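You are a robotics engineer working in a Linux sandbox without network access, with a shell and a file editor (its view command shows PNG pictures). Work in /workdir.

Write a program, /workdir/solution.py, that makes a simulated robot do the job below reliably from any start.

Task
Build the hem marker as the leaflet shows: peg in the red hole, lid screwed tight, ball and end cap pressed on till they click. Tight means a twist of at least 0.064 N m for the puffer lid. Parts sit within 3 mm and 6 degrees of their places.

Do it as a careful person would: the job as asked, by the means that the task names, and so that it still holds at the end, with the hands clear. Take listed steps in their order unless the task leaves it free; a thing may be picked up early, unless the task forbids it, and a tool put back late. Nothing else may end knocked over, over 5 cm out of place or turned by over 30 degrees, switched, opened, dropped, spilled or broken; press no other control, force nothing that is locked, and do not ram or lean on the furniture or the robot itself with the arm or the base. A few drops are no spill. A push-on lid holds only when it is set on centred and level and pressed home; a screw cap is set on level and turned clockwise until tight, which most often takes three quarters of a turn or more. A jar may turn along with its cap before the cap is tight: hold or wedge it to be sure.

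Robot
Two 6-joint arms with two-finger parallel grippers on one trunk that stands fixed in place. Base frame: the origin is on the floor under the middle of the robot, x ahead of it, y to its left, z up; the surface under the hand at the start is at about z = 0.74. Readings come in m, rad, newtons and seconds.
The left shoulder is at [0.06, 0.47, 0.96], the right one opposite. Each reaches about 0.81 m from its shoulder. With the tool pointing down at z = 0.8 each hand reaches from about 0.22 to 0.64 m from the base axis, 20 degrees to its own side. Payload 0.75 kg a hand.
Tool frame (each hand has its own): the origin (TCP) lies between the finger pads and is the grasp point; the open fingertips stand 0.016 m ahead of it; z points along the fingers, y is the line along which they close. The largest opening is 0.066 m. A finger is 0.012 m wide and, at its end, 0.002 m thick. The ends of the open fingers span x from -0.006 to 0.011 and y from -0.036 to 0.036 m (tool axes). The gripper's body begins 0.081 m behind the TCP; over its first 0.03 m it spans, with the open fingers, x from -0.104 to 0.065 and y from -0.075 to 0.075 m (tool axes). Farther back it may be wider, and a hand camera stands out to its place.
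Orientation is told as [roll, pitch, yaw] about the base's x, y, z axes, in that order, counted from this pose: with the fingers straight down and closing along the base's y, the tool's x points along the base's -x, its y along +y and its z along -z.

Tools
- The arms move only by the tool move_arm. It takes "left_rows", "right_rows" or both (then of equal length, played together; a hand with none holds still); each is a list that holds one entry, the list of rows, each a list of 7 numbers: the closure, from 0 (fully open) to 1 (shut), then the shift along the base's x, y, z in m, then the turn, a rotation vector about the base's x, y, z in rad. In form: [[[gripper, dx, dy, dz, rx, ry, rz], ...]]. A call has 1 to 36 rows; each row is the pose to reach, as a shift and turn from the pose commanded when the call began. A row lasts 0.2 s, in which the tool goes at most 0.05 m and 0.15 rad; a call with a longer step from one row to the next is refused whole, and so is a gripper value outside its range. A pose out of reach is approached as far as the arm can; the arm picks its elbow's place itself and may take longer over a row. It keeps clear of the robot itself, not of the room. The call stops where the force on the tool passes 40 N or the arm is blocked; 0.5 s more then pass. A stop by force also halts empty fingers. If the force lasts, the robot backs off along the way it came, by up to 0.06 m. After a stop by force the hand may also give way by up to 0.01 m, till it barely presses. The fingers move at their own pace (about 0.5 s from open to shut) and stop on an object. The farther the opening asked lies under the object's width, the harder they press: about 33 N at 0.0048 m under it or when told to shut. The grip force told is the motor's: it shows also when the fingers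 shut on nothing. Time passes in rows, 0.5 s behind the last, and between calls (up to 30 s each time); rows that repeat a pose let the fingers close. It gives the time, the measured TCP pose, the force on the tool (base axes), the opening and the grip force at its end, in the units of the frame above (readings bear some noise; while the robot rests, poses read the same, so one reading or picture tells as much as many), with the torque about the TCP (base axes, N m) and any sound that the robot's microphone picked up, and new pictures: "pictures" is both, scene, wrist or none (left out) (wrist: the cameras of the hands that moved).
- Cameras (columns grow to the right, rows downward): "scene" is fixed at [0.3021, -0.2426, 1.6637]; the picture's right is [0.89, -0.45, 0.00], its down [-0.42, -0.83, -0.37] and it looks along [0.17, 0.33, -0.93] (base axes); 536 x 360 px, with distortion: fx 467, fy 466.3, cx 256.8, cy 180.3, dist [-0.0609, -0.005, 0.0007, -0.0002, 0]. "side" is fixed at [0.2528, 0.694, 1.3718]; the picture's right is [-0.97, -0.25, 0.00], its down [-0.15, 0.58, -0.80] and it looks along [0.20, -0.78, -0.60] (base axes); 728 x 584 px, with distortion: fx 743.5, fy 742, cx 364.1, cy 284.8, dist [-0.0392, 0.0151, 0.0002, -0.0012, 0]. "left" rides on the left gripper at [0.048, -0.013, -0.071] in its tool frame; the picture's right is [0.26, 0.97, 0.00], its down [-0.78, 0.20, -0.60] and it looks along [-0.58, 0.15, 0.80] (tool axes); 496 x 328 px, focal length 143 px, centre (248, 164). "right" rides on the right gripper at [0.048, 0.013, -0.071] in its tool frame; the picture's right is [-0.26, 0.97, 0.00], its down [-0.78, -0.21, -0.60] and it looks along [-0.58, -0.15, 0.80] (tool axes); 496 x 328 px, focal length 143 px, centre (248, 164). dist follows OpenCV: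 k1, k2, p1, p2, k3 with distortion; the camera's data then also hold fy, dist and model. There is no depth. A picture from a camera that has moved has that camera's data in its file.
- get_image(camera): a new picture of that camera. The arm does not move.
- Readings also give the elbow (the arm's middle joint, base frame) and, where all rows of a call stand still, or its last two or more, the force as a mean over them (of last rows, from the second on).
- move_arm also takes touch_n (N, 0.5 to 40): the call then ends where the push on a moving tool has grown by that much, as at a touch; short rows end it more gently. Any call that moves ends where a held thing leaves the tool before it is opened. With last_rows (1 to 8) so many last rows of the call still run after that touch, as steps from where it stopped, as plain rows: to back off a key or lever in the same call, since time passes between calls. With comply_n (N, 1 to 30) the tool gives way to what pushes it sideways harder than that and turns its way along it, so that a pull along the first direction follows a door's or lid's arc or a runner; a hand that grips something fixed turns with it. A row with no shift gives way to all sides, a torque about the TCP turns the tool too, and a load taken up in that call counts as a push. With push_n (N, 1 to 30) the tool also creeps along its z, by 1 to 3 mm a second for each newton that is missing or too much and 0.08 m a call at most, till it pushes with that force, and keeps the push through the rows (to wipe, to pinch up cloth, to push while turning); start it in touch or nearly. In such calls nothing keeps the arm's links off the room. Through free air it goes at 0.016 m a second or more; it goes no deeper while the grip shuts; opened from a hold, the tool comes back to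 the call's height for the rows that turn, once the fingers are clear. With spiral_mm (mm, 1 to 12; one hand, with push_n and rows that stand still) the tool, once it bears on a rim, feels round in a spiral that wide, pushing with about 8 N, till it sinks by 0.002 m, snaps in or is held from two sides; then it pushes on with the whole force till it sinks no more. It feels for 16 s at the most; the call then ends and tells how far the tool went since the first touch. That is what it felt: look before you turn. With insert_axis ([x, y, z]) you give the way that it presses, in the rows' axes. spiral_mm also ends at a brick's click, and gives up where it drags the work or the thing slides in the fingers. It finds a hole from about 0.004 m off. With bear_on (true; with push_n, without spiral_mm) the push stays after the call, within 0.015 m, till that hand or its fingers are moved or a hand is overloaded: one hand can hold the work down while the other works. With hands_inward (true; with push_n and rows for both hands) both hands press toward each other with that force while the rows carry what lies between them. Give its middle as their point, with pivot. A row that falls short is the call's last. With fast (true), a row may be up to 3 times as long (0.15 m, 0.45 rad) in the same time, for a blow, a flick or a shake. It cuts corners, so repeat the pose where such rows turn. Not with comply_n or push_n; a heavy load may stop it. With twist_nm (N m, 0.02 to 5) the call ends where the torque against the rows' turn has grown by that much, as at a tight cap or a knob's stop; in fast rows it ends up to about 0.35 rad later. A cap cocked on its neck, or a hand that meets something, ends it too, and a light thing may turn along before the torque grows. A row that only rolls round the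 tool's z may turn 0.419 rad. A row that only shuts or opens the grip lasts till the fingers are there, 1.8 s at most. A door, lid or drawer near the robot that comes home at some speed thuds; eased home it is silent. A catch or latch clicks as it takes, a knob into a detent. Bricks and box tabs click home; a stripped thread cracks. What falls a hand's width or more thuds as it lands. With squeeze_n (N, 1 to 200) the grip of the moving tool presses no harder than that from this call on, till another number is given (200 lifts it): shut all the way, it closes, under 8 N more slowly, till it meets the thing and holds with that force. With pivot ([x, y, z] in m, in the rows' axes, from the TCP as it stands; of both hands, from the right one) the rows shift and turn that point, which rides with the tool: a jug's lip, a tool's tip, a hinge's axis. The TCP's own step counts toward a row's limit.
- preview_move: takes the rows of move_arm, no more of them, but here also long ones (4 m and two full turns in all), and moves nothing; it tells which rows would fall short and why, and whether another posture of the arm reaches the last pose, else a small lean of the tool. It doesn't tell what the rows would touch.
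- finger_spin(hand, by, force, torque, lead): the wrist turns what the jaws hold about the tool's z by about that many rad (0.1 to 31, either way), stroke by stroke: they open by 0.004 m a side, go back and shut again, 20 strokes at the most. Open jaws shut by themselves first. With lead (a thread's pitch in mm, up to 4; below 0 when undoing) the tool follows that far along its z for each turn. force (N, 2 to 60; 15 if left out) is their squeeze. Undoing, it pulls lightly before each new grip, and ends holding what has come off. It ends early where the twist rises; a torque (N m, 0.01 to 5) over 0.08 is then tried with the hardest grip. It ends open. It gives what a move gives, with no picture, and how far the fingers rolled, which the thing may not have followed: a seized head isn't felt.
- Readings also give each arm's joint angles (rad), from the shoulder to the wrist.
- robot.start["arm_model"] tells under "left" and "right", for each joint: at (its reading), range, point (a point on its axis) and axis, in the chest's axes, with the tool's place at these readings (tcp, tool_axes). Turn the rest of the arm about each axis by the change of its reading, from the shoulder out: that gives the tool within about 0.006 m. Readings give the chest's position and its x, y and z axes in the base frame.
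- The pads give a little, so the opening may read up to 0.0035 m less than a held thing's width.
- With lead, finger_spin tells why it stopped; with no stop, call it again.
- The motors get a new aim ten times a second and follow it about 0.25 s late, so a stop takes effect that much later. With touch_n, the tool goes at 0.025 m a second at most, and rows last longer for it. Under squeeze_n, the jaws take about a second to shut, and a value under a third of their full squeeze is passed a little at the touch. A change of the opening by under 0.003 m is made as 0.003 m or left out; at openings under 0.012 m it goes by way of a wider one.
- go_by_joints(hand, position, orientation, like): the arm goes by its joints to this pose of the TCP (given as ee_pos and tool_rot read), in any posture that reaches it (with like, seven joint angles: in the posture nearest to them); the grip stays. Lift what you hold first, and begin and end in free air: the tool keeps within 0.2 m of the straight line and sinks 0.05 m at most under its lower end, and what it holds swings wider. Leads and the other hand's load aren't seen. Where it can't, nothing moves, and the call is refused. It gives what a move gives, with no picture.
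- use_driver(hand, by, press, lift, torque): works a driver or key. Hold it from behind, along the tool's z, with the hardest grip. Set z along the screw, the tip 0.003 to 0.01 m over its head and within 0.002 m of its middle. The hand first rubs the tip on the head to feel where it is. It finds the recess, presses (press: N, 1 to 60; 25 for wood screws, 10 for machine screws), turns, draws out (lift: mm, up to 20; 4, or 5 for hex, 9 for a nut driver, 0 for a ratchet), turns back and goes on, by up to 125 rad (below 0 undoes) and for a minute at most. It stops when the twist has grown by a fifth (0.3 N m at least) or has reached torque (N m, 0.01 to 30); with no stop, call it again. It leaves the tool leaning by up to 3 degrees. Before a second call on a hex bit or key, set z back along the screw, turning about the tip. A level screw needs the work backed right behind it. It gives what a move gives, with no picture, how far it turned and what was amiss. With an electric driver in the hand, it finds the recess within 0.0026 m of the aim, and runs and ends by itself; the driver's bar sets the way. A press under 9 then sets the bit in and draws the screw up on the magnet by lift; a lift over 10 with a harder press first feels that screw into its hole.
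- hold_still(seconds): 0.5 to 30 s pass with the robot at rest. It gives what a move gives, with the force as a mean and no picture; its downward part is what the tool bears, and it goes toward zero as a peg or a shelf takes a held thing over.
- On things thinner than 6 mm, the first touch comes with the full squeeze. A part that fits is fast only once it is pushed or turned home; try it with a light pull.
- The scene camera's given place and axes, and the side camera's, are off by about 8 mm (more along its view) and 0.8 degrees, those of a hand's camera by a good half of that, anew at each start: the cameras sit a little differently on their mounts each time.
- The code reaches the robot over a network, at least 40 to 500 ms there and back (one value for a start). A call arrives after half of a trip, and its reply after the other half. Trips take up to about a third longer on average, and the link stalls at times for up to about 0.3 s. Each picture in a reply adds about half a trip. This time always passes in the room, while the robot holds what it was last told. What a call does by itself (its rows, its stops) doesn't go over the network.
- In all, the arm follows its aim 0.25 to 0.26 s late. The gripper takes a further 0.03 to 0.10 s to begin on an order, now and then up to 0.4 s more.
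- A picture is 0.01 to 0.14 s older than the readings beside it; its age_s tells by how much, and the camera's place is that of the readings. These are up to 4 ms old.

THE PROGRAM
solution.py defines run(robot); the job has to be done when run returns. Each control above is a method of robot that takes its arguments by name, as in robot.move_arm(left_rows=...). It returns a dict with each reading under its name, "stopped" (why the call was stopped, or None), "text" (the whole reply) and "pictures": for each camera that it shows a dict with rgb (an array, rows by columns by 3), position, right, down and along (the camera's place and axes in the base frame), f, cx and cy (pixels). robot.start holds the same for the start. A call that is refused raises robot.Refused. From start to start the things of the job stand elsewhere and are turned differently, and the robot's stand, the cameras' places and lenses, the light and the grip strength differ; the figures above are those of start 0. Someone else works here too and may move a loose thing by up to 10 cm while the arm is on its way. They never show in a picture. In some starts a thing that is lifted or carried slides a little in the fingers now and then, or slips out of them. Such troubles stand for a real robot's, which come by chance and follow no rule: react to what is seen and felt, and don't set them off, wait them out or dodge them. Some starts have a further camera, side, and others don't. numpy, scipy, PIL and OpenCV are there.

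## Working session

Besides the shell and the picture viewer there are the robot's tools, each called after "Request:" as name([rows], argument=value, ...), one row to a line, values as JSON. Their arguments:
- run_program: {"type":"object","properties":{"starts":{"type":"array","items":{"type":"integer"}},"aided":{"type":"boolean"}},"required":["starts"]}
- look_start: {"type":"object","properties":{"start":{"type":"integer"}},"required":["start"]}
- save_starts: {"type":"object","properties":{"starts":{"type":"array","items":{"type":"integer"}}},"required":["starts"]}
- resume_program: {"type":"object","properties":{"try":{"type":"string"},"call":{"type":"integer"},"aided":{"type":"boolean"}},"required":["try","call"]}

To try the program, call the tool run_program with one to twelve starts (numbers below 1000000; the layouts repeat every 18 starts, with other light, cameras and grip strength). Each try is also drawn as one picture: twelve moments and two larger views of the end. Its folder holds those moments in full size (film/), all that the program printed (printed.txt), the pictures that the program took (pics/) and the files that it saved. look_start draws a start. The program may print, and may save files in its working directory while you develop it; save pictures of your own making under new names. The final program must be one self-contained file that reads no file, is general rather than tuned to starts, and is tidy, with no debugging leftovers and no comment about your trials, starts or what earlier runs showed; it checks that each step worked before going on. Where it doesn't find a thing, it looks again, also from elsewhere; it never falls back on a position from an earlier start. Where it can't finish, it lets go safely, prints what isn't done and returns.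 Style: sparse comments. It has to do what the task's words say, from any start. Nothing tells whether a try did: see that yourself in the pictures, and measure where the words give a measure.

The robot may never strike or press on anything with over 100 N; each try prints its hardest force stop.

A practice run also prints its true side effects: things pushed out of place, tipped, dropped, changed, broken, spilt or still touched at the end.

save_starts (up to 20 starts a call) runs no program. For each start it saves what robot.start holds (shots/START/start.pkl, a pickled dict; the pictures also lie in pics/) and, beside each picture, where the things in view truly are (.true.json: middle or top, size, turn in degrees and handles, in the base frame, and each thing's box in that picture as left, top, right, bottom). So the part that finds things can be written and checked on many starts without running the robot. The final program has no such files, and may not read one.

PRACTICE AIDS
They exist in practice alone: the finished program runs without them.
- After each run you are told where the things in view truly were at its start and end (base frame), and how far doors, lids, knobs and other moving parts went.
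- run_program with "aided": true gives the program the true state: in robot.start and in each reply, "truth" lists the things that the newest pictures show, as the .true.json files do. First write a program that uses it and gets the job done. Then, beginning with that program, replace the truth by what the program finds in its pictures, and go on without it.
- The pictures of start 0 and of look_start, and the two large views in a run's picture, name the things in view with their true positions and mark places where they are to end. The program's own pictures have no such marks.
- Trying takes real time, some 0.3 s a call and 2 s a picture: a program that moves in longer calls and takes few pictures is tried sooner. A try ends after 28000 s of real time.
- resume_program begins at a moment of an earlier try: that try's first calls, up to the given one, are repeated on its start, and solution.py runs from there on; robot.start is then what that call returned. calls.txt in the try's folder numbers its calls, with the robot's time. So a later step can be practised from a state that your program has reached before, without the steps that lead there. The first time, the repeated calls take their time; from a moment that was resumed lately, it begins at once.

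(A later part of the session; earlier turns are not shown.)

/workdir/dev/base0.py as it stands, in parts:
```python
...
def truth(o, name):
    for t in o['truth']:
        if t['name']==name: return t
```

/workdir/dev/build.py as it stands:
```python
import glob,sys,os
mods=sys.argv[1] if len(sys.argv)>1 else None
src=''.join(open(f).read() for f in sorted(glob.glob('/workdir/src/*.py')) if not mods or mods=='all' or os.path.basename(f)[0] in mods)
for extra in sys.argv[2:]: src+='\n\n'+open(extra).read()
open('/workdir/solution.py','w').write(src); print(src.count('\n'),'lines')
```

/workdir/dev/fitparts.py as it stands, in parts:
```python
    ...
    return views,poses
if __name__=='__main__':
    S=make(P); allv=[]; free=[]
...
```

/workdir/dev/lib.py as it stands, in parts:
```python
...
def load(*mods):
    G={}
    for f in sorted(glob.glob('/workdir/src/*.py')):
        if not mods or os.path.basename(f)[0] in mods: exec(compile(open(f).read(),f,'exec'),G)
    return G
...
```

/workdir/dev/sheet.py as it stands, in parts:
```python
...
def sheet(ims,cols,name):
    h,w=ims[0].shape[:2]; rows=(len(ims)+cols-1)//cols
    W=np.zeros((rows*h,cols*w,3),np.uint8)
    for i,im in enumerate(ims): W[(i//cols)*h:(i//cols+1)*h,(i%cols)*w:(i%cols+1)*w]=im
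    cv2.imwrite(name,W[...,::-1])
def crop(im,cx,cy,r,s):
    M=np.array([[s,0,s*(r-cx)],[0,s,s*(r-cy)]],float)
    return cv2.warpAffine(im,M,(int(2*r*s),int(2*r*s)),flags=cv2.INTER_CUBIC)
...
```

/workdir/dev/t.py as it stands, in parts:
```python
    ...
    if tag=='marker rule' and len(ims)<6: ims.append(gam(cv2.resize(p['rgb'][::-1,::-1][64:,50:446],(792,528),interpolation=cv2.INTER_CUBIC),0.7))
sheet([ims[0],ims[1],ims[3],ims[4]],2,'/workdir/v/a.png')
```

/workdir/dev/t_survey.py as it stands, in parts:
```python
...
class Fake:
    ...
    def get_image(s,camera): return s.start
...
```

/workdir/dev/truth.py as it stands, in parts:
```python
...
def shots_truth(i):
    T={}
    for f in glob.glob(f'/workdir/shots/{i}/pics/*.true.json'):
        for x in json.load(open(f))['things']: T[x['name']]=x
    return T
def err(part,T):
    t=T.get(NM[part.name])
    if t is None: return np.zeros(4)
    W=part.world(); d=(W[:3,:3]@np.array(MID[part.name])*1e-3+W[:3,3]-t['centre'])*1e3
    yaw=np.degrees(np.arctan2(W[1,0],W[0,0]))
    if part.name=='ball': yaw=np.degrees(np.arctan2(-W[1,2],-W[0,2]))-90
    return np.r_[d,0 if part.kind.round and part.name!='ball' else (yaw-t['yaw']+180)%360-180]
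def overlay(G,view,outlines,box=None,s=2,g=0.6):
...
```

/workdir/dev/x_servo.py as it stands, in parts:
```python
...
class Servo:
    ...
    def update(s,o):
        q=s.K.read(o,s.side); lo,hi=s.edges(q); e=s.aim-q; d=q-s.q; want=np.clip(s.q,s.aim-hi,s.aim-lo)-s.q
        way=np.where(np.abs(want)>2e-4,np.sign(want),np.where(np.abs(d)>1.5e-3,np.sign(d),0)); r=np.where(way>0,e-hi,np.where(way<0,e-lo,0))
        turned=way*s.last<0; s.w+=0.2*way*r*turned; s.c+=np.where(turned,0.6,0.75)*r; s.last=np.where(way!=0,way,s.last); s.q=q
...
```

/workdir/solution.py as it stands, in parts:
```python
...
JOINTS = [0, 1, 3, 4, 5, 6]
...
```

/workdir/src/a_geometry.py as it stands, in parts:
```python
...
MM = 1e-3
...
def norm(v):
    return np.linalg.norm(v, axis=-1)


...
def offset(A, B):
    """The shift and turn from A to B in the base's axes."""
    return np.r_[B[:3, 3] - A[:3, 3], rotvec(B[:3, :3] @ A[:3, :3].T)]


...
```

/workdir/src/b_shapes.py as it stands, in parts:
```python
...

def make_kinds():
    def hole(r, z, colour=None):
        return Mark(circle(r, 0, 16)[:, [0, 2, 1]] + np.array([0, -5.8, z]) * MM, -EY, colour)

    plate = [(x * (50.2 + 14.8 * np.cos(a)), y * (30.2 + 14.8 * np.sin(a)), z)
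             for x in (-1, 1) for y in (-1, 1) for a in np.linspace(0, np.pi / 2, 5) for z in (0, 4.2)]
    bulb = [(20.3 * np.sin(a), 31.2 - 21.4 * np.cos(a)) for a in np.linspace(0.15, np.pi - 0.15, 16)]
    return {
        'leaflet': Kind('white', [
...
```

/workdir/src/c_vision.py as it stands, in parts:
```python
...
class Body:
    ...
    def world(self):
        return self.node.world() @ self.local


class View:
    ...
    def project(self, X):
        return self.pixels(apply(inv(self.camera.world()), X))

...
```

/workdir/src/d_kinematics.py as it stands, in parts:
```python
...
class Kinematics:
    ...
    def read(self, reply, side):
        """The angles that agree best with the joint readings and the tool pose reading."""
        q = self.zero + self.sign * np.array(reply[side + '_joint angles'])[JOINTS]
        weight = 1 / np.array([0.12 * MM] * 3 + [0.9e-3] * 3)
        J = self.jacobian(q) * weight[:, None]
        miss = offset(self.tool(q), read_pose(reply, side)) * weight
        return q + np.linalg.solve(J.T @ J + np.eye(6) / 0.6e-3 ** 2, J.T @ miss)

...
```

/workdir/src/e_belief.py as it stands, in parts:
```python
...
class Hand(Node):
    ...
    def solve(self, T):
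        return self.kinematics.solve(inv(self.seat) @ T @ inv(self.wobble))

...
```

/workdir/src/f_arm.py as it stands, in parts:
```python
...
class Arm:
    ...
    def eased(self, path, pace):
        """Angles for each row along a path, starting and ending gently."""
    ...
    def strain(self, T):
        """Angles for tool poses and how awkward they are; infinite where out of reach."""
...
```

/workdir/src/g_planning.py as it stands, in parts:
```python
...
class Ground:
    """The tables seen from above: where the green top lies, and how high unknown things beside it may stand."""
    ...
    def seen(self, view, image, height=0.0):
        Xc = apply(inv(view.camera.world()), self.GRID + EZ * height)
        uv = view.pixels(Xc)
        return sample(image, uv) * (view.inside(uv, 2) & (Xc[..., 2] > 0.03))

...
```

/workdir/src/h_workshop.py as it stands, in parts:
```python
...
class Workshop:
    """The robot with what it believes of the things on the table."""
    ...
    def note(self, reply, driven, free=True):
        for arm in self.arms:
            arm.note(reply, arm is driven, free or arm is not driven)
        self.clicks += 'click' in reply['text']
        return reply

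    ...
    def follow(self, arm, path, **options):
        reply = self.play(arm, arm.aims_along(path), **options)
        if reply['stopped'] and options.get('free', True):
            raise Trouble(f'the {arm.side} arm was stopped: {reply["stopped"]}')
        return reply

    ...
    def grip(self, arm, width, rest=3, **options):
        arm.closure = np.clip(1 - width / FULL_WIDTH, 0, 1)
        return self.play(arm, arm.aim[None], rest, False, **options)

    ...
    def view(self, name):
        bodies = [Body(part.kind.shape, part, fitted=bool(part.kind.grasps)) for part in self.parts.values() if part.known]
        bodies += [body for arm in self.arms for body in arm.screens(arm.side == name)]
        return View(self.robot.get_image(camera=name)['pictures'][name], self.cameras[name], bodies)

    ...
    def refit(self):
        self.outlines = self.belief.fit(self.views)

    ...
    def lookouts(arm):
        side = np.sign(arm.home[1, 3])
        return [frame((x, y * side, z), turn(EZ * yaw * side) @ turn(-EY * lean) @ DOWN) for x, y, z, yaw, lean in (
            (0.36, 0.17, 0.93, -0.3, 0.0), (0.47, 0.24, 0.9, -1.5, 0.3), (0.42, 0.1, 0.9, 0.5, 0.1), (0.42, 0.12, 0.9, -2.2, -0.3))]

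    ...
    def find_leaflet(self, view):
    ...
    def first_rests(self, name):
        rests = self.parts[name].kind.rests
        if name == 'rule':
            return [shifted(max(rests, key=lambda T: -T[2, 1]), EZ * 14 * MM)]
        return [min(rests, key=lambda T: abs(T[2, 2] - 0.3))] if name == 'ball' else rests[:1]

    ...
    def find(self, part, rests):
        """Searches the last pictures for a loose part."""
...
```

```bash
cd /workdir; cat > dev/x_rec.py <<'E'
import pickle, time
class Recorder:
    def __init__(s,robot):
        s.robot,s.Refused,s.start,s.n=robot,robot.Refused,robot.start,0; s.file=open('log.pkl','wb'); s.truth={}; s.keep('start',{},robot.start)
    def keep(s,name,kw,o):
        for t in o.get('truth') or []: s.truth[t['name']]=t
        pickle.dump((s.n,name,kw,{**o,'pictures':{c:{k:v for k,v in p.items() if k!='rgb'} for c,p in o.get('pictures',{}).items()}}),s.file); s.file.flush(); s.last=o
    def __getattr__(s,name):
        def call(**kw):
            s.n+=1; o=getattr(s.robot,name)(**kw); s.keep(name,kw,o); return o
        return call
E
cat > dev/x_collect.py <<'E'
def run(robot):
    w=Workshop(Recorder(robot))
    for arm in w.arms:
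        arm.aim = arm.kinematics.solve(arm.home)[0]
        like = np.zeros(7); like[JOINTS] = arm.kinematics.sign * (arm.aim - arm.kinematics.zero)
        w.note(w.robot.go_by_joints(hand=arm.side, position=arm.home[:3, 3].tolist(), orientation=[0, 0, 0], like=like.tolist()), arm, False)
    for n in w.fixed: w.robot.get_image(camera=n)
    for arm in w.arms:
        for k,T in enumerate(w.lookouts(arm)+[arm.home]):
            w.follow(arm,arm.eased([arm.hand.angles,arm.hand.solve(T)[0]],0.75))
            e=offset(T,arm.hand.T)*1e3
            if norm(e[:3])>4: print(arm.side,k,e.round(1))
            if k==0:
                for wd in (20,42,66): w.grip(arm,wd*MM,4); w.robot.get_image(camera=arm.side)
            elif k<4: w.robot.get_image(camera=arm.side)
E
cat >> dev/lib.py <<'E'
def read_log(run):
    d=glob.glob(f'/workdir/runs/{run}')[0]; out=[]
    with open(d+'/log.pkl','rb') as f:
        while True:
            try: out.append(pickle.load(f))
            except EOFError: break
    return d,out
class Replay:
    class Refused(Exception): pass
    def __init__(s,run):
        s.dir,s.log=read_log(run); s.k=0; s.truth={}; s.start=s.next()
    def next(s,name=None):
        n,m,kw,o=s.log[s.k]; s.k+=1; s.n=n; s.kw=kw; s.name=m
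        assert name in(None,m),(n,name,m)
        for t in o.get('truth') or []: s.truth[t['name']]=t
        return {**o,'pictures':{c:{**p,'rgb':cv2.imread(f'{s.dir}/pics/{n:03d}_{c}.png')[...,::-1]} for c,p in o['pictures'].items()}}
    def __getattr__(s,name): return lambda **kw:s.next(name)
E
cd dev; python3 - <<'E'
from lib import *
G=load(); globals().update({k:v for k,v in G.items() if k[0]!='_'})
class Fake:
    def __init__(s,i): s.start=pickle.load(open(f'/workdir/shots/{i}/start.pkl','rb'))
w=Workshop(Fake(0))
for a in w.arms: print(a.strain(np.array(w.lookouts(a)+[a.home])), a.kinematics.limits)
E
cd ..; python3 dev/build.py all dev/x_rec.py dev/x_collect.py
```

```text
(array([[-0.79, -1.09,  1.43,  0.  ,  1.23, -0.49],
       [-0.4 , -0.99,  1.42, -0.31,  1.02,  1.25],
       [-0.84, -0.77,  1.01,  0.1 ,  1.3 , -1.36],
       [-0.89, -0.75,  1.01,  0.29,  1.4 ,  1.25],
       [ 0.09, -1.83,  1.88,  0.  ,  1.52,  0.09]]), array([0.  , 0.  , 0.06, 0.06, 0.  ])) [[-3.05 -3.19 -0.16 -3.05 -1.83 -3.06]
 [ 3.05 -0.15  2.91  3.06  2.2   3.05]]
(array([[ 0.79, -1.09,  1.43,  0.  ,  1.23,  0.49],
       [ 0.4 , -0.99,  1.42,  0.31,  1.02, -1.25],
       [ 0.84, -0.77,  1.01, -0.1 ,  1.3 ,  1.36],
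       [ 0.89, -0.75,  1.01, -0.29,  1.4 , -1.25],
       [-0.09, -1.83,  1.88,  0.  ,  1.52, -0.09]]), array([0.  , 0.  , 0.06, 0.06, 0.  ])) [[-3.05 -3.19 -0.16 -3.05 -1.83 -3.05]
 [ 3.05 -0.15  2.91  3.05  2.2   3.06]]
1409 lines
```

Request:
run_program(starts=[0,1,2,3,4,5,6,7,8], aided=true)

```text
start 0: the program ran to its end; ended at 86 s after 36 calls; force stops 0; side effects: none; picture: runs/012_start0/film.png
truly, at the start (base frame, m): marker foot middle [0.58, 0.006, 0.76], turned 53.0 degrees; marker rule middle [0.462, 0.04, 0.76], turned 177.0 degrees; height peg middle [0.415, 0.131, 0.761], turned -68.0 degrees; marker slider middle [0.492, 0.254, 0.761], turned 103.0 degrees; chalk puffer middle [0.538, -0.156, 0.762], turned 80.0 degrees; chalk cartridge middle [0.595, -0.197, 0.762], turned -84.0 degrees; puffer lid middle [0.455, -0.163, 0.754], turned -57.0 degrees; puffer ball middle [0.624, -0.123, 0.759], turned 22.0 degrees; end cap middle [0.641, 0.141, 0.748], turned 65.0 degrees; rule rest middle [0.463, 0.044, 0.747], turned -93.0 degrees; neck ruff middle [0.395, -0.395, 0.745], turned 90.0 degrees; model bodice middle [0.384, -0.495, 0.78], turned -90.0 degrees; largest tulle tier middle [0.58, -0.41, 0.796], turned 90.0 degrees
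truly, at the end (base frame, m): marker foot middle [0.58, 0.006, 0.76], turned 53.0 degrees; marker rule middle [0.462, 0.04, 0.76], turned 177.0 degrees; height peg middle [0.415, 0.131, 0.761], turned -68.0 degrees; marker slider middle [0.492, 0.254, 0.761], turned 103.0 degrees; chalk puffer middle [0.538, -0.156, 0.762], turned 80.0 degrees; chalk cartridge middle [0.595, -0.197, 0.762], turned -84.0 degrees; puffer lid middle [0.455, -0.163, 0.754], turned -57.0 degrees; puffer ball middle [0.624, -0.123, 0.759], turned 22.0 degrees; end cap middle [0.641, 0.141, 0.748], turned 65.0 degrees; model bodice middle [0.384, -0.495, 0.78], turned -90.0 degrees; satin sash middle [0.38, -0.58, 0.754], turned 90.0 degrees; neck ruff middle [0.395, -0.395, 0.745], turned 90.0 degrees; neck finial middle [0.455, -0.555, 0.753], turned 90.0 degrees; largest tulle tier middle [0.58, -0.41, 0.796], turned 90.0 degrees; large tulle tier middle [0.59, -0.595, 0.786], turned 90.0 degrees; model form foot middle [0.45, -0.755, 0.756], turned -90.0 degrees

start 1: the program ran to its end; ended at 84 s after 36 calls; force stops 0; side effects: none; picture: runs/012_start1/film.png
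truly, at the start (base frame, m): marker foot middle [0.484, 0.044, 0.76], turned -60.0 degrees; marker rule middle [0.324, 0.097, 0.76], turned -180.0 degrees; height peg middle [0.393, 0.273, 0.761], turned 26.0 degrees; marker slider middle [0.469, 0.192, 0.761], turned -35.0 degrees; chalk puffer middle [0.421, -0.132, 0.762], turned 152.0 degrees; chalk cartridge middle [0.505, -0.085, 0.762], turned 79.0 degrees; puffer lid middle [0.514, -0.217, 0.754], turned -175.0 degrees; puffer ball middle [0.444, -0.213, 0.759], turned 160.0 degrees; end cap middle [0.355, -0.109, 0.748], turned -77.0 degrees; rule rest middle [0.324, 0.101, 0.747], turned -90.0 degrees; hem marker leaflet middle [0.67, 0.027, 0.873], turned -90.0 degrees; neck ruff middle [0.295, -0.395, 0.745], turned 90.0 degrees; largest tulle tier middle [0.48, -0.41, 0.796], turned 90.0 degrees
truly, at the end (base frame, m): marker foot middle [0.484, 0.044, 0.76], turned -60.0 degrees; marker rule middle [0.324, 0.097, 0.76], turned -180.0 degrees; height peg middle [0.393, 0.273, 0.761], turned 26.0 degrees; marker slider middle [0.469, 0.192, 0.761], turned -35.0 degrees; chalk puffer middle [0.421, -0.132, 0.762], turned 152.0 degrees; chalk cartridge middle [0.505, -0.085, 0.762], turned 79.0 degrees; puffer lid middle [0.514, -0.217, 0.754], turned -175.0 degrees; puffer ball middle [0.444, -0.213, 0.759], turned 160.0 degrees; end cap middle [0.355, -0.109, 0.748], turned -77.0 degrees; model bodice middle [0.284, -0.495, 0.78], turned -90.0 degrees; satin sash middle [0.28, -0.58, 0.754], turned 90.0 degrees; neck finial middle [0.355, -0.555, 0.753], turned 90.0 degrees; neck ruff middle [0.295, -0.395, 0.745], turned 90.0 degrees; largest tulle tier middle [0.48, -0.41, 0.796], turned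 90.0 degrees; large tulle tier middle [0.49, -0.595, 0.786], turned 90.0 degrees; model form foot middle [0.35, -0.755, 0.756], turned -90.0 degrees

start 2: the program ran to its end; ended at 87 s after 36 calls; force stops 0; side effects: none; picture: runs/012_start2/film.png
truly, at the start (base frame, m): marker foot middle [0.482, 0.087, 0.76], turned -107.0 degrees; marker rule middle [0.327, 0.002, 0.76], turned -175.0 degrees; height peg middle [0.409, 0.191, 0.761], turned -67.0 degrees; marker slider middle [0.473, 0.246, 0.761], turned 116.0 degrees; chalk puffer middle [0.349, -0.185, 0.762], turned -25.0 degrees; chalk cartridge middle [0.427, -0.226, 0.762], turned 79.0 degrees; puffer lid middle [0.543, -0.033, 0.754], turned 116.0 degrees; puffer ball middle [0.4, -0.098, 0.759], turned 49.0 degrees; end cap middle [0.497, -0.144, 0.748], turned 81.0 degrees; rule rest middle [0.327, 0.006, 0.747], turned -85.0 degrees; neck ruff middle [0.295, -0.395, 0.745], turned 90.0 degrees; largest tulle tier middle [0.48, -0.41, 0.796], turned 90.0 degrees; hem marker leaflet middle [0.677, 0.091, 0.873], turned -89.0 degrees; model bodice middle [0.284, -0.495, 0.78], turned -90.0 degrees
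truly, at the end (base frame, m): marker foot middle [0.482, 0.087, 0.76], turned -107.0 degrees; marker rule middle [0.327, 0.002, 0.76], turned -175.0 degrees; height peg middle [0.409, 0.191, 0.761], turned -67.0 degrees; marker slider middle [0.473, 0.246, 0.761], turned 116.0 degrees; chalk puffer middle [0.349, -0.185, 0.762], turned -25.0 degrees; chalk cartridge middle [0.427, -0.226, 0.762], turned 79.0 degrees; puffer lid middle [0.543, -0.033, 0.754], turned 116.0 degrees; puffer ball middle [0.4, -0.098, 0.759], turned 49.0 degrees; end cap middle [0.497, -0.144, 0.748], turned 81.0 degrees; model bodice middle [0.284, -0.495, 0.78], turned -90.0 degrees; satin sash middle [0.28, -0.58, 0.754], turned 90.0 degrees; neck finial middle [0.355, -0.555, 0.753], turned 90.0 degrees; neck ruff middle [0.295, -0.395, 0.745], turned 90.0 degrees; largest tulle tier middle [0.48, -0.41, 0.796], turned 90.0 degrees; large tulle tier middle [0.49, -0.595, 0.786], turned 90.0 degrees; model form foot middle [0.35, -0.755, 0.756], turned -90.0 degrees

start 3: the program ran to its end; ended at 85 s after 36 calls; force stops 0; side effects: none; picture: runs/012_start3/film.png
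truly, at the start (base frame, m): marker foot middle [0.522, -0.013, 0.76], turned -94.0 degrees; marker rule middle [0.366, 0.027, 0.76], turned 179.0 degrees; height peg middle [0.432, 0.007, 0.761], turned 70.0 degrees; marker slider middle [0.473, 0.228, 0.761], turned 164.0 degrees; chalk puffer middle [0.488, 0.098, 0.762], turned -81.0 degrees; chalk cartridge middle [0.424, 0.075, 0.762], turned -26.0 degrees; puffer lid middle [0.462, -0.223, 0.754], turned -161.0 degrees; puffer ball middle [0.53, -0.14, 0.759], turned -110.0 degrees; end cap middle [0.314, 0.053, 0.748], turned 70.0 degrees; rule rest middle [0.366, 0.031, 0.747], turned -91.0 degrees; largest tulle tier middle [0.48, -0.41, 0.796], turned 90.0 degrees; neck ruff middle [0.295, -0.395, 0.745], turned 90.0 degrees; model bodice middle [0.284, -0.495, 0.78], turned -90.0 degrees; hem marker leaflet middle [0.682, 0.035, 0.873], turned -90.0 degrees
truly, at the end (base frame, m): marker foot middle [0.522, -0.013, 0.76], turned -94.0 degrees; marker rule middle [0.366, 0.027, 0.76], turned 179.0 degrees; height peg middle [0.432, 0.007, 0.761], turned 70.0 degrees; marker slider middle [0.473, 0.228, 0.761], turned 164.0 degrees; chalk puffer middle [0.488, 0.098, 0.762], turned -81.0 degrees; chalk cartridge middle [0.424, 0.075, 0.762], turned -26.0 degrees; puffer lid middle [0.462, -0.223, 0.754], turned -161.0 degrees; puffer ball middle [0.53, -0.14, 0.759], turned -110.0 degrees; end cap middle [0.314, 0.053, 0.748], turned 70.0 degrees; model bodice middle [0.284, -0.495, 0.78], turned -90.0 degrees; satin sash middle [0.28, -0.58, 0.754], turned 90.0 degrees; neck finial middle [0.355, -0.555, 0.753], turned 90.0 degrees; neck ruff middle [0.295, -0.395, 0.745], turned 90.0 degrees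; largest tulle tier middle [0.48, -0.41, 0.796], turned 90.0 degrees; large tulle tier middle [0.49, -0.595, 0.786], turned 90.0 degrees; model form foot middle [0.35, -0.755, 0.756], turned -90.0 degrees

start 4: the program ran to its end; ended at 94 s after 36 calls; force stops 0; side effects: none; picture: runs/012_start4/film.png
truly, at the start (base frame, m): marker foot middle [0.48, 0.117, 0.76], turned 10.0 degrees; marker rule middle [0.363, -0.016, 0.76], turned -180.0 degrees; height peg middle [0.531, 0.224, 0.761], turned 34.0 degrees; marker slider middle [0.387, 0.247, 0.761], turned 163.0 degrees; chalk puffer middle [0.487, -0.183, 0.762], turned 120.0 degrees; chalk cartridge middle [0.452, -0.094, 0.762], turned 157.0 degrees; puffer lid middle [0.508, -0.106, 0.754], turned 177.0 degrees; puffer ball middle [0.501, -0.001, 0.759], turned 59.0 degrees; end cap middle [0.376, 0.169, 0.748], turned 27.0 degrees; rule rest middle [0.363, -0.012, 0.747], turned -90.0 degrees; neck ruff middle [0.295, -0.395, 0.745], turned 90.0 degrees; largest tulle tier middle [0.48, -0.41, 0.796], turned 90.0 degrees; hem marker leaflet middle [0.67, 0.032, 0.873], turned -89.0 degrees
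truly, at the end (base frame, m): marker foot middle [0.48, 0.117, 0.76], turned 10.0 degrees; marker rule middle [0.363, -0.016, 0.76], turned -180.0 degrees; height peg middle [0.531, 0.224, 0.761], turned 34.0 degrees; marker slider middle [0.387, 0.247, 0.761], turned 163.0 degrees; chalk puffer middle [0.487, -0.183, 0.762], turned 120.0 degrees; chalk cartridge middle [0.452, -0.094, 0.762], turned 157.0 degrees; puffer lid middle [0.508, -0.106, 0.754], turned 177.0 degrees; puffer ball middle [0.501, -0.001, 0.759], turned 59.0 degrees; end cap middle [0.376, 0.169, 0.748], turned 27.0 degrees; model bodice middle [0.284, -0.495, 0.78], turned -90.0 degrees; satin sash middle [0.28, -0.58, 0.754], turned 90.0 degrees; neck finial middle [0.355, -0.555, 0.753], turned 90.0 degrees; neck ruff middle [0.295, -0.395, 0.745], turned 90.0 degrees; largest tulle tier middle [0.48, -0.41, 0.796], turned 90.0 degrees; large tulle tier middle [0.49, -0.595, 0.786], turned 90.0 degrees; model form foot middle [0.35, -0.755, 0.756], turned -90.0 degrees

start 5: the program ran to its end; ended at 91 s after 36 calls; force stops 0; side effects: none; picture: runs/012_start5/film.png
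truly, at the start (base frame, m): marker foot middle [0.498, -0.063, 0.76], turned -87.0 degrees; marker rule middle [0.332, 0.004, 0.76], turned -179.0 degrees; height peg middle [0.359, 0.172, 0.761], turned -3.0 degrees; marker slider middle [0.408, 0.091, 0.761], turned -60.0 degrees; chalk puffer middle [0.435, -0.257, 0.762], turned 35.0 degrees; chalk cartridge middle [0.399, -0.009, 0.762], turned 13.0 degrees; puffer lid middle [0.51, -0.265, 0.754], turned 30.0 degrees; puffer ball middle [0.513, -0.185, 0.759], turned -165.0 degrees; end cap middle [0.523, 0.067, 0.748], turned -134.0 degrees; rule rest middle [0.332, 0.008, 0.747], turned -89.0 degrees; neck ruff middle [0.295, -0.495, 0.745], turned 90.0 degrees; largest tulle tier middle [0.48, -0.51, 0.796], turned 90.0 degrees; hem marker leaflet middle [0.686, -0.079, 0.873], turned -90.0 degrees; model bodice middle [0.284, -0.595, 0.78], turned -90.0 degrees
truly, at the end (base frame, m): marker foot middle [0.498, -0.063, 0.76], turned -87.0 degrees; marker rule middle [0.332, 0.004, 0.76], turned -179.0 degrees; height peg middle [0.359, 0.172, 0.761], turned -3.0 degrees; marker slider middle [0.408, 0.091, 0.761], turned -60.0 degrees; chalk puffer middle [0.435, -0.257, 0.762], turned 35.0 degrees; chalk cartridge middle [0.399, -0.009, 0.762], turned 13.0 degrees; puffer lid middle [0.51, -0.265, 0.754], turned 30.0 degrees; puffer ball middle [0.513, -0.185, 0.759], turned -165.0 degrees; end cap middle [0.523, 0.067, 0.748], turned -134.0 degrees; model bodice middle [0.284, -0.595, 0.78], turned -90.0 degrees; neck ruff middle [0.295, -0.495, 0.745], turned 90.0 degrees; largest tulle tier middle [0.48, -0.51, 0.796], turned 90.0 degrees; neck finial middle [0.355, -0.655, 0.753], turned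 90.0 degrees; satin sash middle [0.28, -0.68, 0.754], turned 90.0 degrees; large tulle tier middle [0.49, -0.695, 0.786], turned 90.0 degrees

start 6: the program ran to its end; ended at 87 s after 36 calls; force stops 0; side effects: none; picture: runs/012_start6/film.png
truly, at the start (base frame, m): marker foot middle [0.509, 0.02, 0.76], turned -89.0 degrees; marker rule middle [0.362, 0.046, 0.76], turned 179.0 degrees; height peg middle [0.402, 0.14, 0.761], turned -79.0 degrees; marker slider middle [0.483, 0.233, 0.761], turned -167.0 degrees; chalk puffer middle [0.344, -0.221, 0.762], turned 168.0 degrees; chalk cartridge middle [0.489, 0.132, 0.762], turned 45.0 degrees; puffer lid middle [0.38, -0.126, 0.754], turned -31.0 degrees; puffer ball middle [0.526, -0.122, 0.759], turned 154.0 degrees; end cap middle [0.546, 0.169, 0.748], turned -103.0 degrees; rule rest middle [0.362, 0.05, 0.747], turned -91.0 degrees; largest tulle tier middle [0.48, -0.41, 0.796], turned 90.0 degrees; neck ruff middle [0.295, -0.395, 0.745], turned 90.0 degrees; hem marker leaflet middle [0.682, 0.035, 0.873], turned -90.0 degrees; model bodice middle [0.284, -0.495, 0.78], turned -90.0 degrees
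truly, at the end (base frame, m): marker foot middle [0.509, 0.02, 0.76], turned -89.0 degrees; marker rule middle [0.362, 0.046, 0.76], turned 179.0 degrees; height peg middle [0.402, 0.14, 0.761], turned -79.0 degrees; marker slider middle [0.483, 0.233, 0.761], turned -167.0 degrees; chalk puffer middle [0.344, -0.221, 0.762], turned 168.0 degrees; chalk cartridge middle [0.489, 0.132, 0.762], turned 45.0 degrees; puffer lid middle [0.38, -0.126, 0.754], turned -31.0 degrees; puffer ball middle [0.526, -0.122, 0.759], turned 154.0 degrees; end cap middle [0.546, 0.169, 0.748], turned -103.0 degrees; model bodice middle [0.284, -0.495, 0.78], turned -90.0 degrees; satin sash middle [0.28, -0.58, 0.754], turned 90.0 degrees; neck finial middle [0.355, -0.555, 0.753], turned 90.0 degrees; neck ruff middle [0.295, -0.395, 0.745], turned 90.0 degrees; largest tulle tier middle [0.48, -0.41, 0.796], turned 90.0 degrees; large tulle tier middle [0.49, -0.595, 0.786], turned 90.0 degrees; model form foot middle [0.35, -0.755, 0.756], turned -90.0 degrees

start 7: the program ran to its end; ended at 97 s after 36 calls; force stops 0; side effects: none; picture: runs/012_start7/film.png
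truly, at the start (base frame, m): marker foot middle [0.479, 0.07, 0.76], turned 178.0 degrees; marker rule middle [0.334, -0.039, 0.76], turned -168.0 degrees; height peg middle [0.507, 0.279, 0.761], turned 164.0 degrees; marker slider middle [0.4, 0.206, 0.761], turned -47.0 degrees; chalk puffer middle [0.479, -0.211, 0.762], turned 85.0 degrees; chalk cartridge middle [0.396, -0.003, 0.762], turned -45.0 degrees; puffer lid middle [0.617, -0.208, 0.754], turned 139.0 degrees; puffer ball middle [0.409, -0.075, 0.759], turned -12.0 degrees; end cap middle [0.528, -0.052, 0.748], turned 156.0 degrees; rule rest middle [0.333, -0.035, 0.747], turned -78.0 degrees; largest tulle tier middle [0.48, -0.41, 0.796], turned 90.0 degrees; neck ruff middle [0.295, -0.395, 0.745], turned 90.0 degrees; hem marker leaflet middle [0.678, 0.069, 0.873], turned -90.0 degrees; model bodice middle [0.284, -0.495, 0.78], turned -90.0 degrees
truly, at the end (base frame, m): marker foot middle [0.479, 0.07, 0.76], turned 178.0 degrees; marker rule middle [0.334, -0.039, 0.76], turned -168.0 degrees; height peg middle [0.507, 0.279, 0.761], turned 164.0 degrees; marker slider middle [0.4, 0.206, 0.761], turned -47.0 degrees; chalk puffer middle [0.479, -0.211, 0.762], turned 85.0 degrees; chalk cartridge middle [0.396, -0.003, 0.762], turned -45.0 degrees; puffer lid middle [0.617, -0.208, 0.754], turned 139.0 degrees; puffer ball middle [0.409, -0.075, 0.759], turned -12.0 degrees; end cap middle [0.528, -0.052, 0.748], turned 156.0 degrees; model bodice middle [0.284, -0.495, 0.78], turned -90.0 degrees; satin sash middle [0.28, -0.58, 0.754], turned 90.0 degrees; neck finial middle [0.355, -0.555, 0.753], turned 90.0 degrees; neck ruff middle [0.295, -0.395, 0.745], turned 90.0 degrees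; largest tulle tier middle [0.48, -0.41, 0.796], turned 90.0 degrees; large tulle tier middle [0.49, -0.595, 0.786], turned 90.0 degrees; model form foot middle [0.35, -0.755, 0.756], turned -90.0 degrees

start 8: the program ran to its end; ended at 90 s after 36 calls; force stops 0; side effects: none; picture: runs/012_start8/film.png
truly, at the start (base frame, m): marker foot middle [0.536, 0.037, 0.76], turned 165.0 degrees; marker rule middle [0.407, 0.121, 0.76], turned 179.0 degrees; height peg middle [0.467, 0.129, 0.761], turned -5.0 degrees; marker slider middle [0.495, 0.227, 0.761], turned 83.0 degrees; chalk puffer middle [0.471, -0.169, 0.762], turned 1.0 degrees; chalk cartridge middle [0.451, -0.071, 0.762], turned 167.0 degrees; puffer lid middle [0.583, 0.157, 0.754], turned -122.0 degrees; puffer ball middle [0.578, -0.108, 0.759], turned -119.0 degrees; end cap middle [0.577, 0.265, 0.748], turned 110.0 degrees; rule rest middle [0.408, 0.125, 0.747], turned -91.0 degrees; neck ruff middle [0.345, -0.345, 0.745], turned 90.0 degrees
truly, at the end (base frame, m): marker foot middle [0.536, 0.037, 0.76], turned 165.0 degrees; marker rule middle [0.407, 0.121, 0.76], turned 179.0 degrees; height peg middle [0.467, 0.129, 0.761], turned -5.0 degrees; marker slider middle [0.495, 0.227, 0.761], turned 83.0 degrees; chalk puffer middle [0.471, -0.169, 0.762], turned 1.0 degrees; chalk cartridge middle [0.451, -0.071, 0.762], turned 167.0 degrees; puffer lid middle [0.583, 0.157, 0.754], turned -122.0 degrees; puffer ball middle [0.578, -0.108, 0.759], turned -119.0 degrees; end cap middle [0.577, 0.265, 0.748], turned 110.0 degrees; model bodice middle [0.334, -0.445, 0.78], turned -90.0 degrees; satin sash middle [0.33, -0.53, 0.754], turned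 90.0 degrees; neck finial middle [0.405, -0.505, 0.753], turned 90.0 degrees; neck ruff middle [0.345, -0.345, 0.745], turned 90.0 degrees; large tulle tier middle [0.54, -0.545, 0.786], turned 90.0 degrees; largest tulle tier middle [0.53, -0.36, 0.796], turned 90.0 degrees; model form foot middle [0.4, -0.705, 0.756], turned -90.0 degrees
```

```bash
cd /workdir; cat runs/012_*/printed.txt | head; cat > dev/t_survey.py <<'E'
from lib import *
import time
G=load(); globals().update({k:v for k,v in G.items() if k[0]!='_'})
from truth import *
KINDS=make_kinds(); G['make_kinds']=lambda:KINDS
def step(w):
    r=w.robot
    while r.log[r.k][1]!='get_image': w.note(r.next(),None)
def report(w,tag):
    E={n:err(w.parts[n],w.robot.truth) for n in SEARCH_ORDER}; m=np.median([e[:2] for n,e in E.items() if w.parts[n].known],0)
    print(tag,m.round(),' '.join(f'{n[:3]} '+('-' if not w.parts[n].known else '%.2f'%w.seen(w.parts[n])[0]+('' if norm(E[n][:2]-m)<5 and abs(E[n][-1])<6 else '!!%d/%d'%(norm(E[n][:2]-m),E[n][-1]))) for n in E), 'leaf',(err(w.parts['leaflet'],w.robot.truth)[:2]-m).round())
if __name__=='__main__':
  ims=[]
  for i in map(int,sys.argv[2:] or range(9)):
    w=Workshop(Replay(f'012_start{i}')); step(w); t=time.process_time()
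    w.views=[w.view(n) for n in w.fixed][:int(sys.argv[1])]; w.ground=Ground(w.views[0]); w.find_leaflet(w.views[0]); out=[]
    for n in SEARCH_ORDER:
        ok=w.find(w.parts[n],w.first_rests(n)); out.append(w.score)
    w.refit(); report(w,f'{i} {time.process_time()-t:.1f}s'); print('      ',np.array(out))
    v=w.views[0]; u=v.project(np.array([0.47,0,0.74])); ims.append(overlay(G,v,w.outlines,(u[0]-150,u[1]-100,u[0]+150,u[1]+100),s=2,g=0.8))
  sheet(ims[:12],3,'/workdir/v/a.png')
E
cd dev; python3 t_survey.py 1
```

```text
[ WARN:0@2.906] global loadsave.cpp:275 findDecoder imread_('/workdir/runs/012_start0/pics/003_scene.png'): can't open/read file: check file path/integrity
Traceback (most recent call last):
  File "/workdir/dev/t_survey.py", line 16, in <module>
    w.views=[w.view(n) for n in w.fixed][:int(sys.argv[1])]; w.ground=Ground(w.views[0]); w.find_leaflet(w.views[0]); out=[]
             ~~~~~~^^^
  File "/workdir/src/h_workshop.py", line 85, in view
    return View(self.robot.get_image(camera=name)['pictures'][name], self.cameras[name], bodies)
                ~~~~~~~~~~~~~~~~~~~~^^^^^^^^^^^^^
  File "/workdir/dev/lib.py", line 75, in <lambda>
    def __getattr__(s,name): return lambda **kw:s.next(name)
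                                                ~~~~~~^^^^^^
  File "/workdir/dev/lib.py", line 74, in next
    return {**o,'pictures':{c:{**p,'rgb':cv2.imread(f'{s.dir}/pics/{n:03d}_{c}.png')[...,::-1]} for c,p in o['pictures'].items()}}
                                         ~~~~~~~~~~~~~~~~~~~~~~~~~~~~~~~~~~~~~~~~~~~^^^^^^^^^^
TypeError: 'NoneType' object is not subscriptable
```

View /workdir/v/a.png

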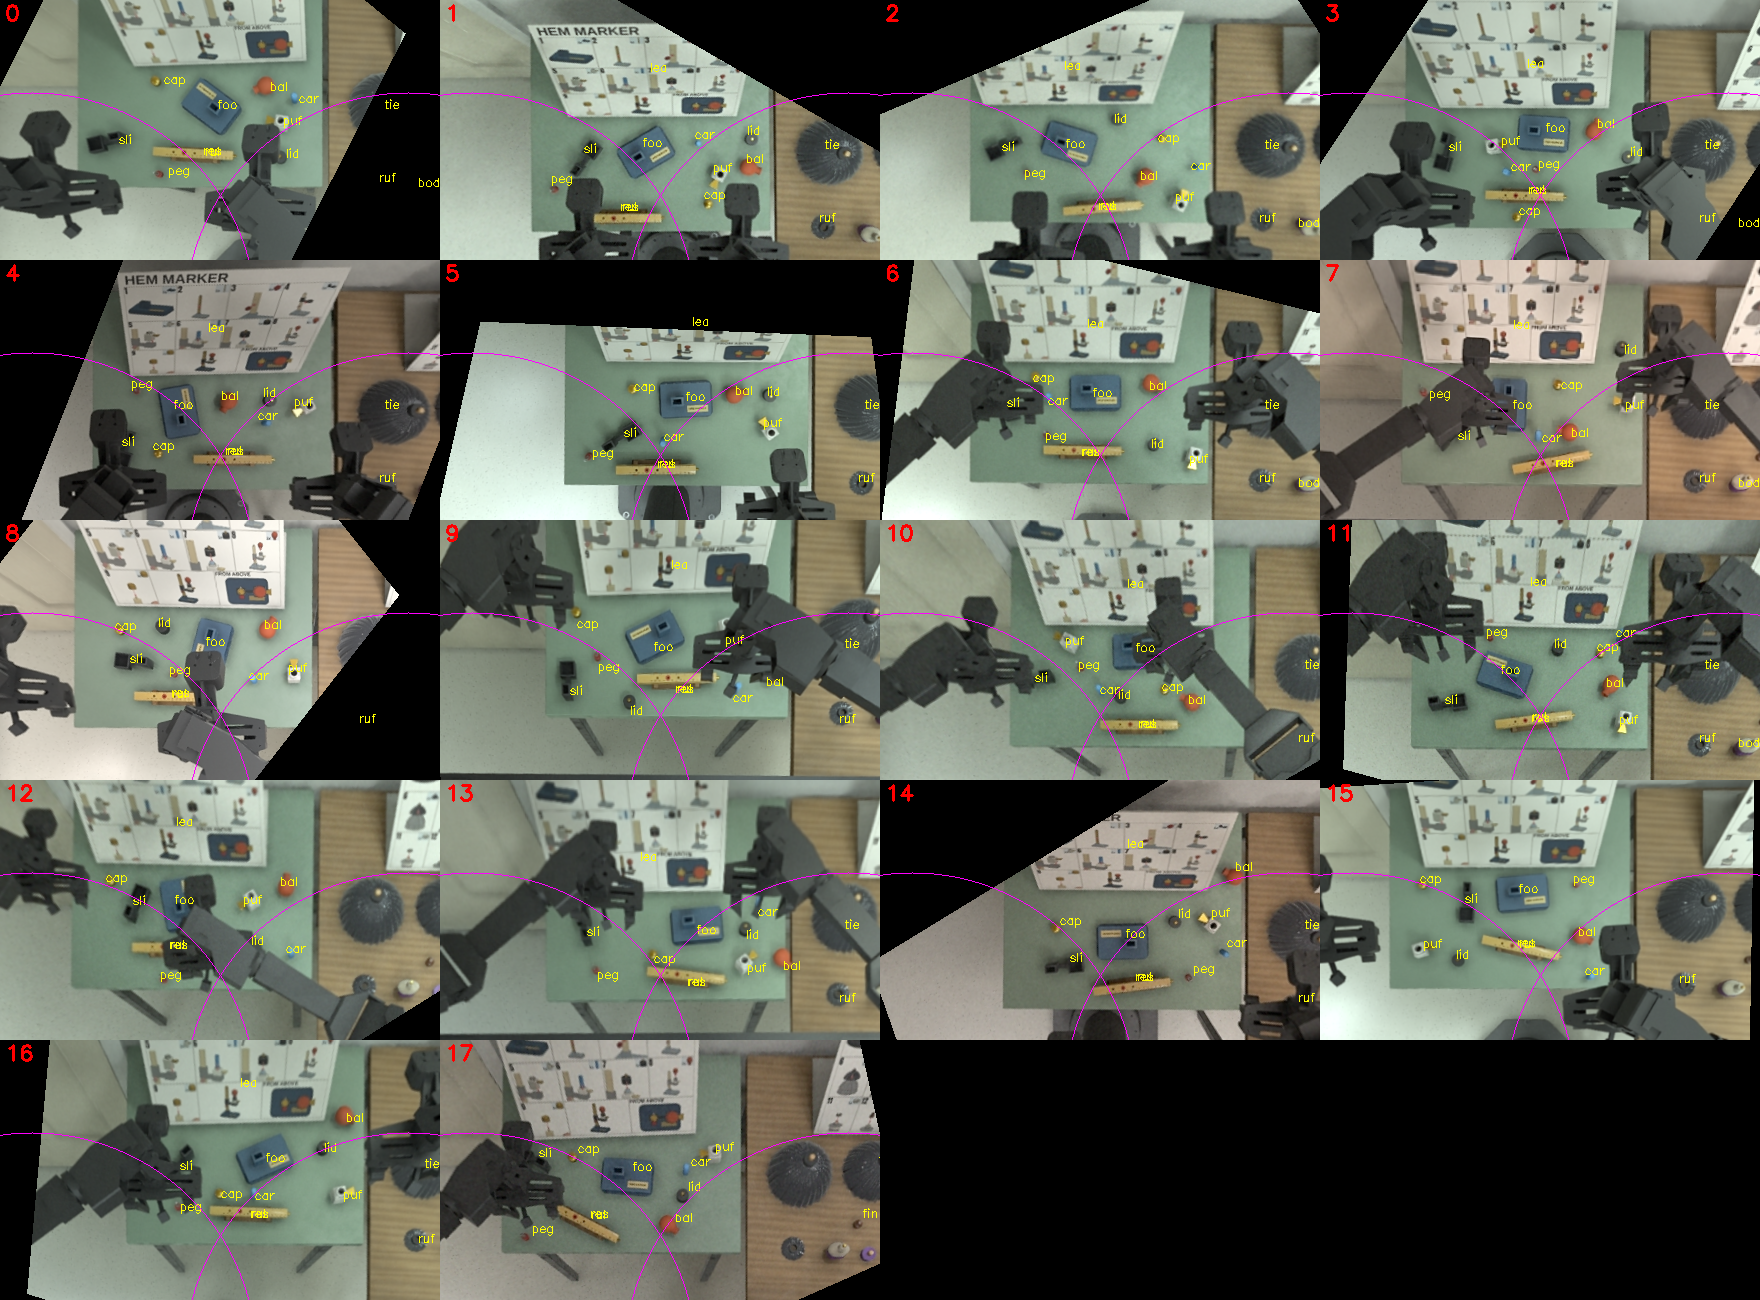

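```bash
cd /workdir; ls runs/012_start0/pics/*.png | xargs -n1 basename | tr '\n' ' '; head -12 runs/012_start0/calls.txt | tr '\n' ';'; cat runs/012_start0/pics/00[1-4]_scene.json | head -c 600
```

```text
000_left.png 000_right.png 000_scene.png 000_side.png 004_scene.png 005_side.png 009_left.png 011_left.png 013_left.png 016_left.png 019_left.png 023_left.png 030_right.png 032_right.png 035_right.png 037_right.png 041_right.png 045_right.png 1 3.2 s go_by_joints;2 5.1 s go_by_joints;3 5.2 s get_image;4 5.4 s get_image;5 9.9 s move_arm;6 11.9 s move_arm;7 12.0 s get_image;8 13.9 s move_arm;9 14.0 s get_image;10 15.9 s move_arm;11 16.0 s get_image;12 20.9 s move_arm;{"position": [0.3021, -0.2426, 1.6637], "right": [0.893, -0.4501, 0.0], "down": [-0.4179, -0.829, -0.3717], "along": [0.1673, 0.332, -0.9283], "f": 467.0, "cx": 256.8, "cy": 180.3, "fy": 466.3, "dist": [-0.0609, -0.005, 0.0007, -0.0002, 0], "model": "radial", "age_s": 0.022}
```

```bash
cd /workdir/dev; python3 - <<'E'
s=open('lib.py').read()
s=s.replace("s.k=0; s.truth={}; s.start=s.next()","""s.k=0; s.truth={}; s.files={}
        todo={c:sorted(glob.glob(f'{s.dir}/pics/*_{c}.png'),key=lambda f:int(os.path.basename(f).split('_')[0])) for c in('scene','side','left','right')}
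        for n,m,kw,o in s.log:
            for c in o['pictures']: s.files[n,c]=todo[c].pop(0) if todo[c] else None
        s.start=s.next()""")
s=s.replace("cv2.imread(f'{s.dir}/pics/{n:03d}_{c}.png')","cv2.imread(s.files[n,c])")
open('lib.py','w').write(s)
E
python3 t_survey.py 1
```

```text
0 2.8s [-1. 10.] foo 0.95 rul 0.96 bal 0.98!!1/-9 puf 0.84 sli 0.84 lid 0.95 car 0.83 cap 1.00 peg 0.85 leaf [  1. -10.]
       [0.55 0.42 0.57 0.66 0.46 0.52 0.6  0.66 0.3 ]
1 2.1s [-14.  -7.] foo 0.78!!0/-179 rul 0.92 bal 0.97 puf - sli 0.81 lid 0.55!!356/0 car 0.71 cap 0.89 peg - leaf [-1. 52.]
       [0.56 0.4  0.6  0.15 0.58 0.28 0.46 0.65 0.19]
2 2.3s [10. -7.] foo 0.74!!1/179 rul 0.97 bal 0.88!!0/8 puf 0.83 sli 0.74 lid 1.00 car 1.00 cap 0.96 peg - leaf [-0. -7.]
       [0.49 0.45 0.51 0.53 0.55 0.31 0.28 0.61 0.18]
3 3.0s [-6.  4.] foo 0.72!!0/-179 rul 0.90!!8/179 bal 0.98 puf - sli 0.94 lid - car 0.94 cap 0.96 peg 0.98 leaf [-1.  0.]
       [0.5  0.36 0.59 0.   0.42 0.15 0.57 0.68 0.22]
4 3.3s [ -8. -14.] foo 0.98 rul 0.98 bal 0.97 puf - sli 0.72 lid 1.00 car 0.88 cap 0.78 peg - leaf [-2.  2.]
       [0.56 0.45 0.7  0.2  0.23 0.52 0.22 0.68 0.18]Traceback (most recent call last):
  File "/workdir/dev/t_survey.py", line 16, in <module>
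    w.views=[w.view(n) for n in w.fixed][:int(sys.argv[1])]; w.ground=Ground(w.views[0]); w.find_leaflet(w.views[0]); out=[]
                                                                                          ~~~~~~~~~~~~~~^^^^^^^^^^^^
  File "/workdir/src/h_workshop.py", line 163, in find_leaflet
    ends = np.percentile(y[paper & (np.abs(x - edge - 0.012) < 0.01)], (1, 99))
    return _quantile_unchecked(
        a, q, axis, out, overwrite_input, method, keepdims, weights)
    return _ureduce(a,
                    func=_quantile_ureduce_func,
    ...<5 lines>...
                    overwrite_input=overwrite_input,
                    method=method)
    r = func(a, **kwargs)
    result = _quantile(arr,
                       quantiles=q,
    ...<2 lines>...
                       out=out,
                       weights=wgt)
    slices_having_nans = np.isnan(arr[-1, ...])
                                  ~~~^^^^^^^^^
IndexError: index -1 is out of bounds for axis 0 with size 0
```

```bash
cd /workdir/dev; cat > t.py <<'E'
from t_survey import *
ims=[]
for i in range(9):
    w=Workshop(Replay(f'012_start{i}')); step(w); vs=[w.view(n) for n in w.fixed]; T=shots_truth(i); T.update(w.robot.truth)
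    row=[]
    for v in vs:
      for n in ('foot','rule','puffer','slider','lid','cartridge','cap','peg','ball','leaflet'):
        if v is vs[1] and n not in('puffer','peg','lid'): continue
        p=np.array(T[NM[n]]['centre']) if NM[n] in T else np.array([0.7,0,0.8])
        if n=='leaflet': p=p+[-0.08,0,-0.11]
        u=v.project(p); r=(0.09 if n in('foot','rule','leaflet') else 0.05)*v.f[0]/norm(p-v.camera.world()[:3,3])
        row.append(cv2.resize(crop(v.rgb.clip(0,255).astype(np.uint8),u[0],u[1],r,4),(120,120)))
    ims+=row; print(i,vs[0].camera.gain,vs[1].camera.gain)
sheet(ims,13,'/workdir/v/a.png')
E
python3 t.py
```

```text
0 [0.87 0.94 0.9 ] [0.99 1.05 1.02]
1 [1.2  1.34 1.31] [1.89 2.11 2.13]
2 [1.12 1.19 1.11] [1. 1. 1.]
3 [1.07 1.15 1.1 ] [1.13 1.3  1.31]
4 [1. 1. 1.] [1. 1. 1.]
5 [0.99 1.09 1.08] [0.86 0.95 0.94]
6 [1.17 1.3  1.3 ] [1.21 1.32 1.27]
7 [1. 1. 1.] [0.85 0.92 0.88]
8 [1. 1. 1.] [1. 1. 1.]
```

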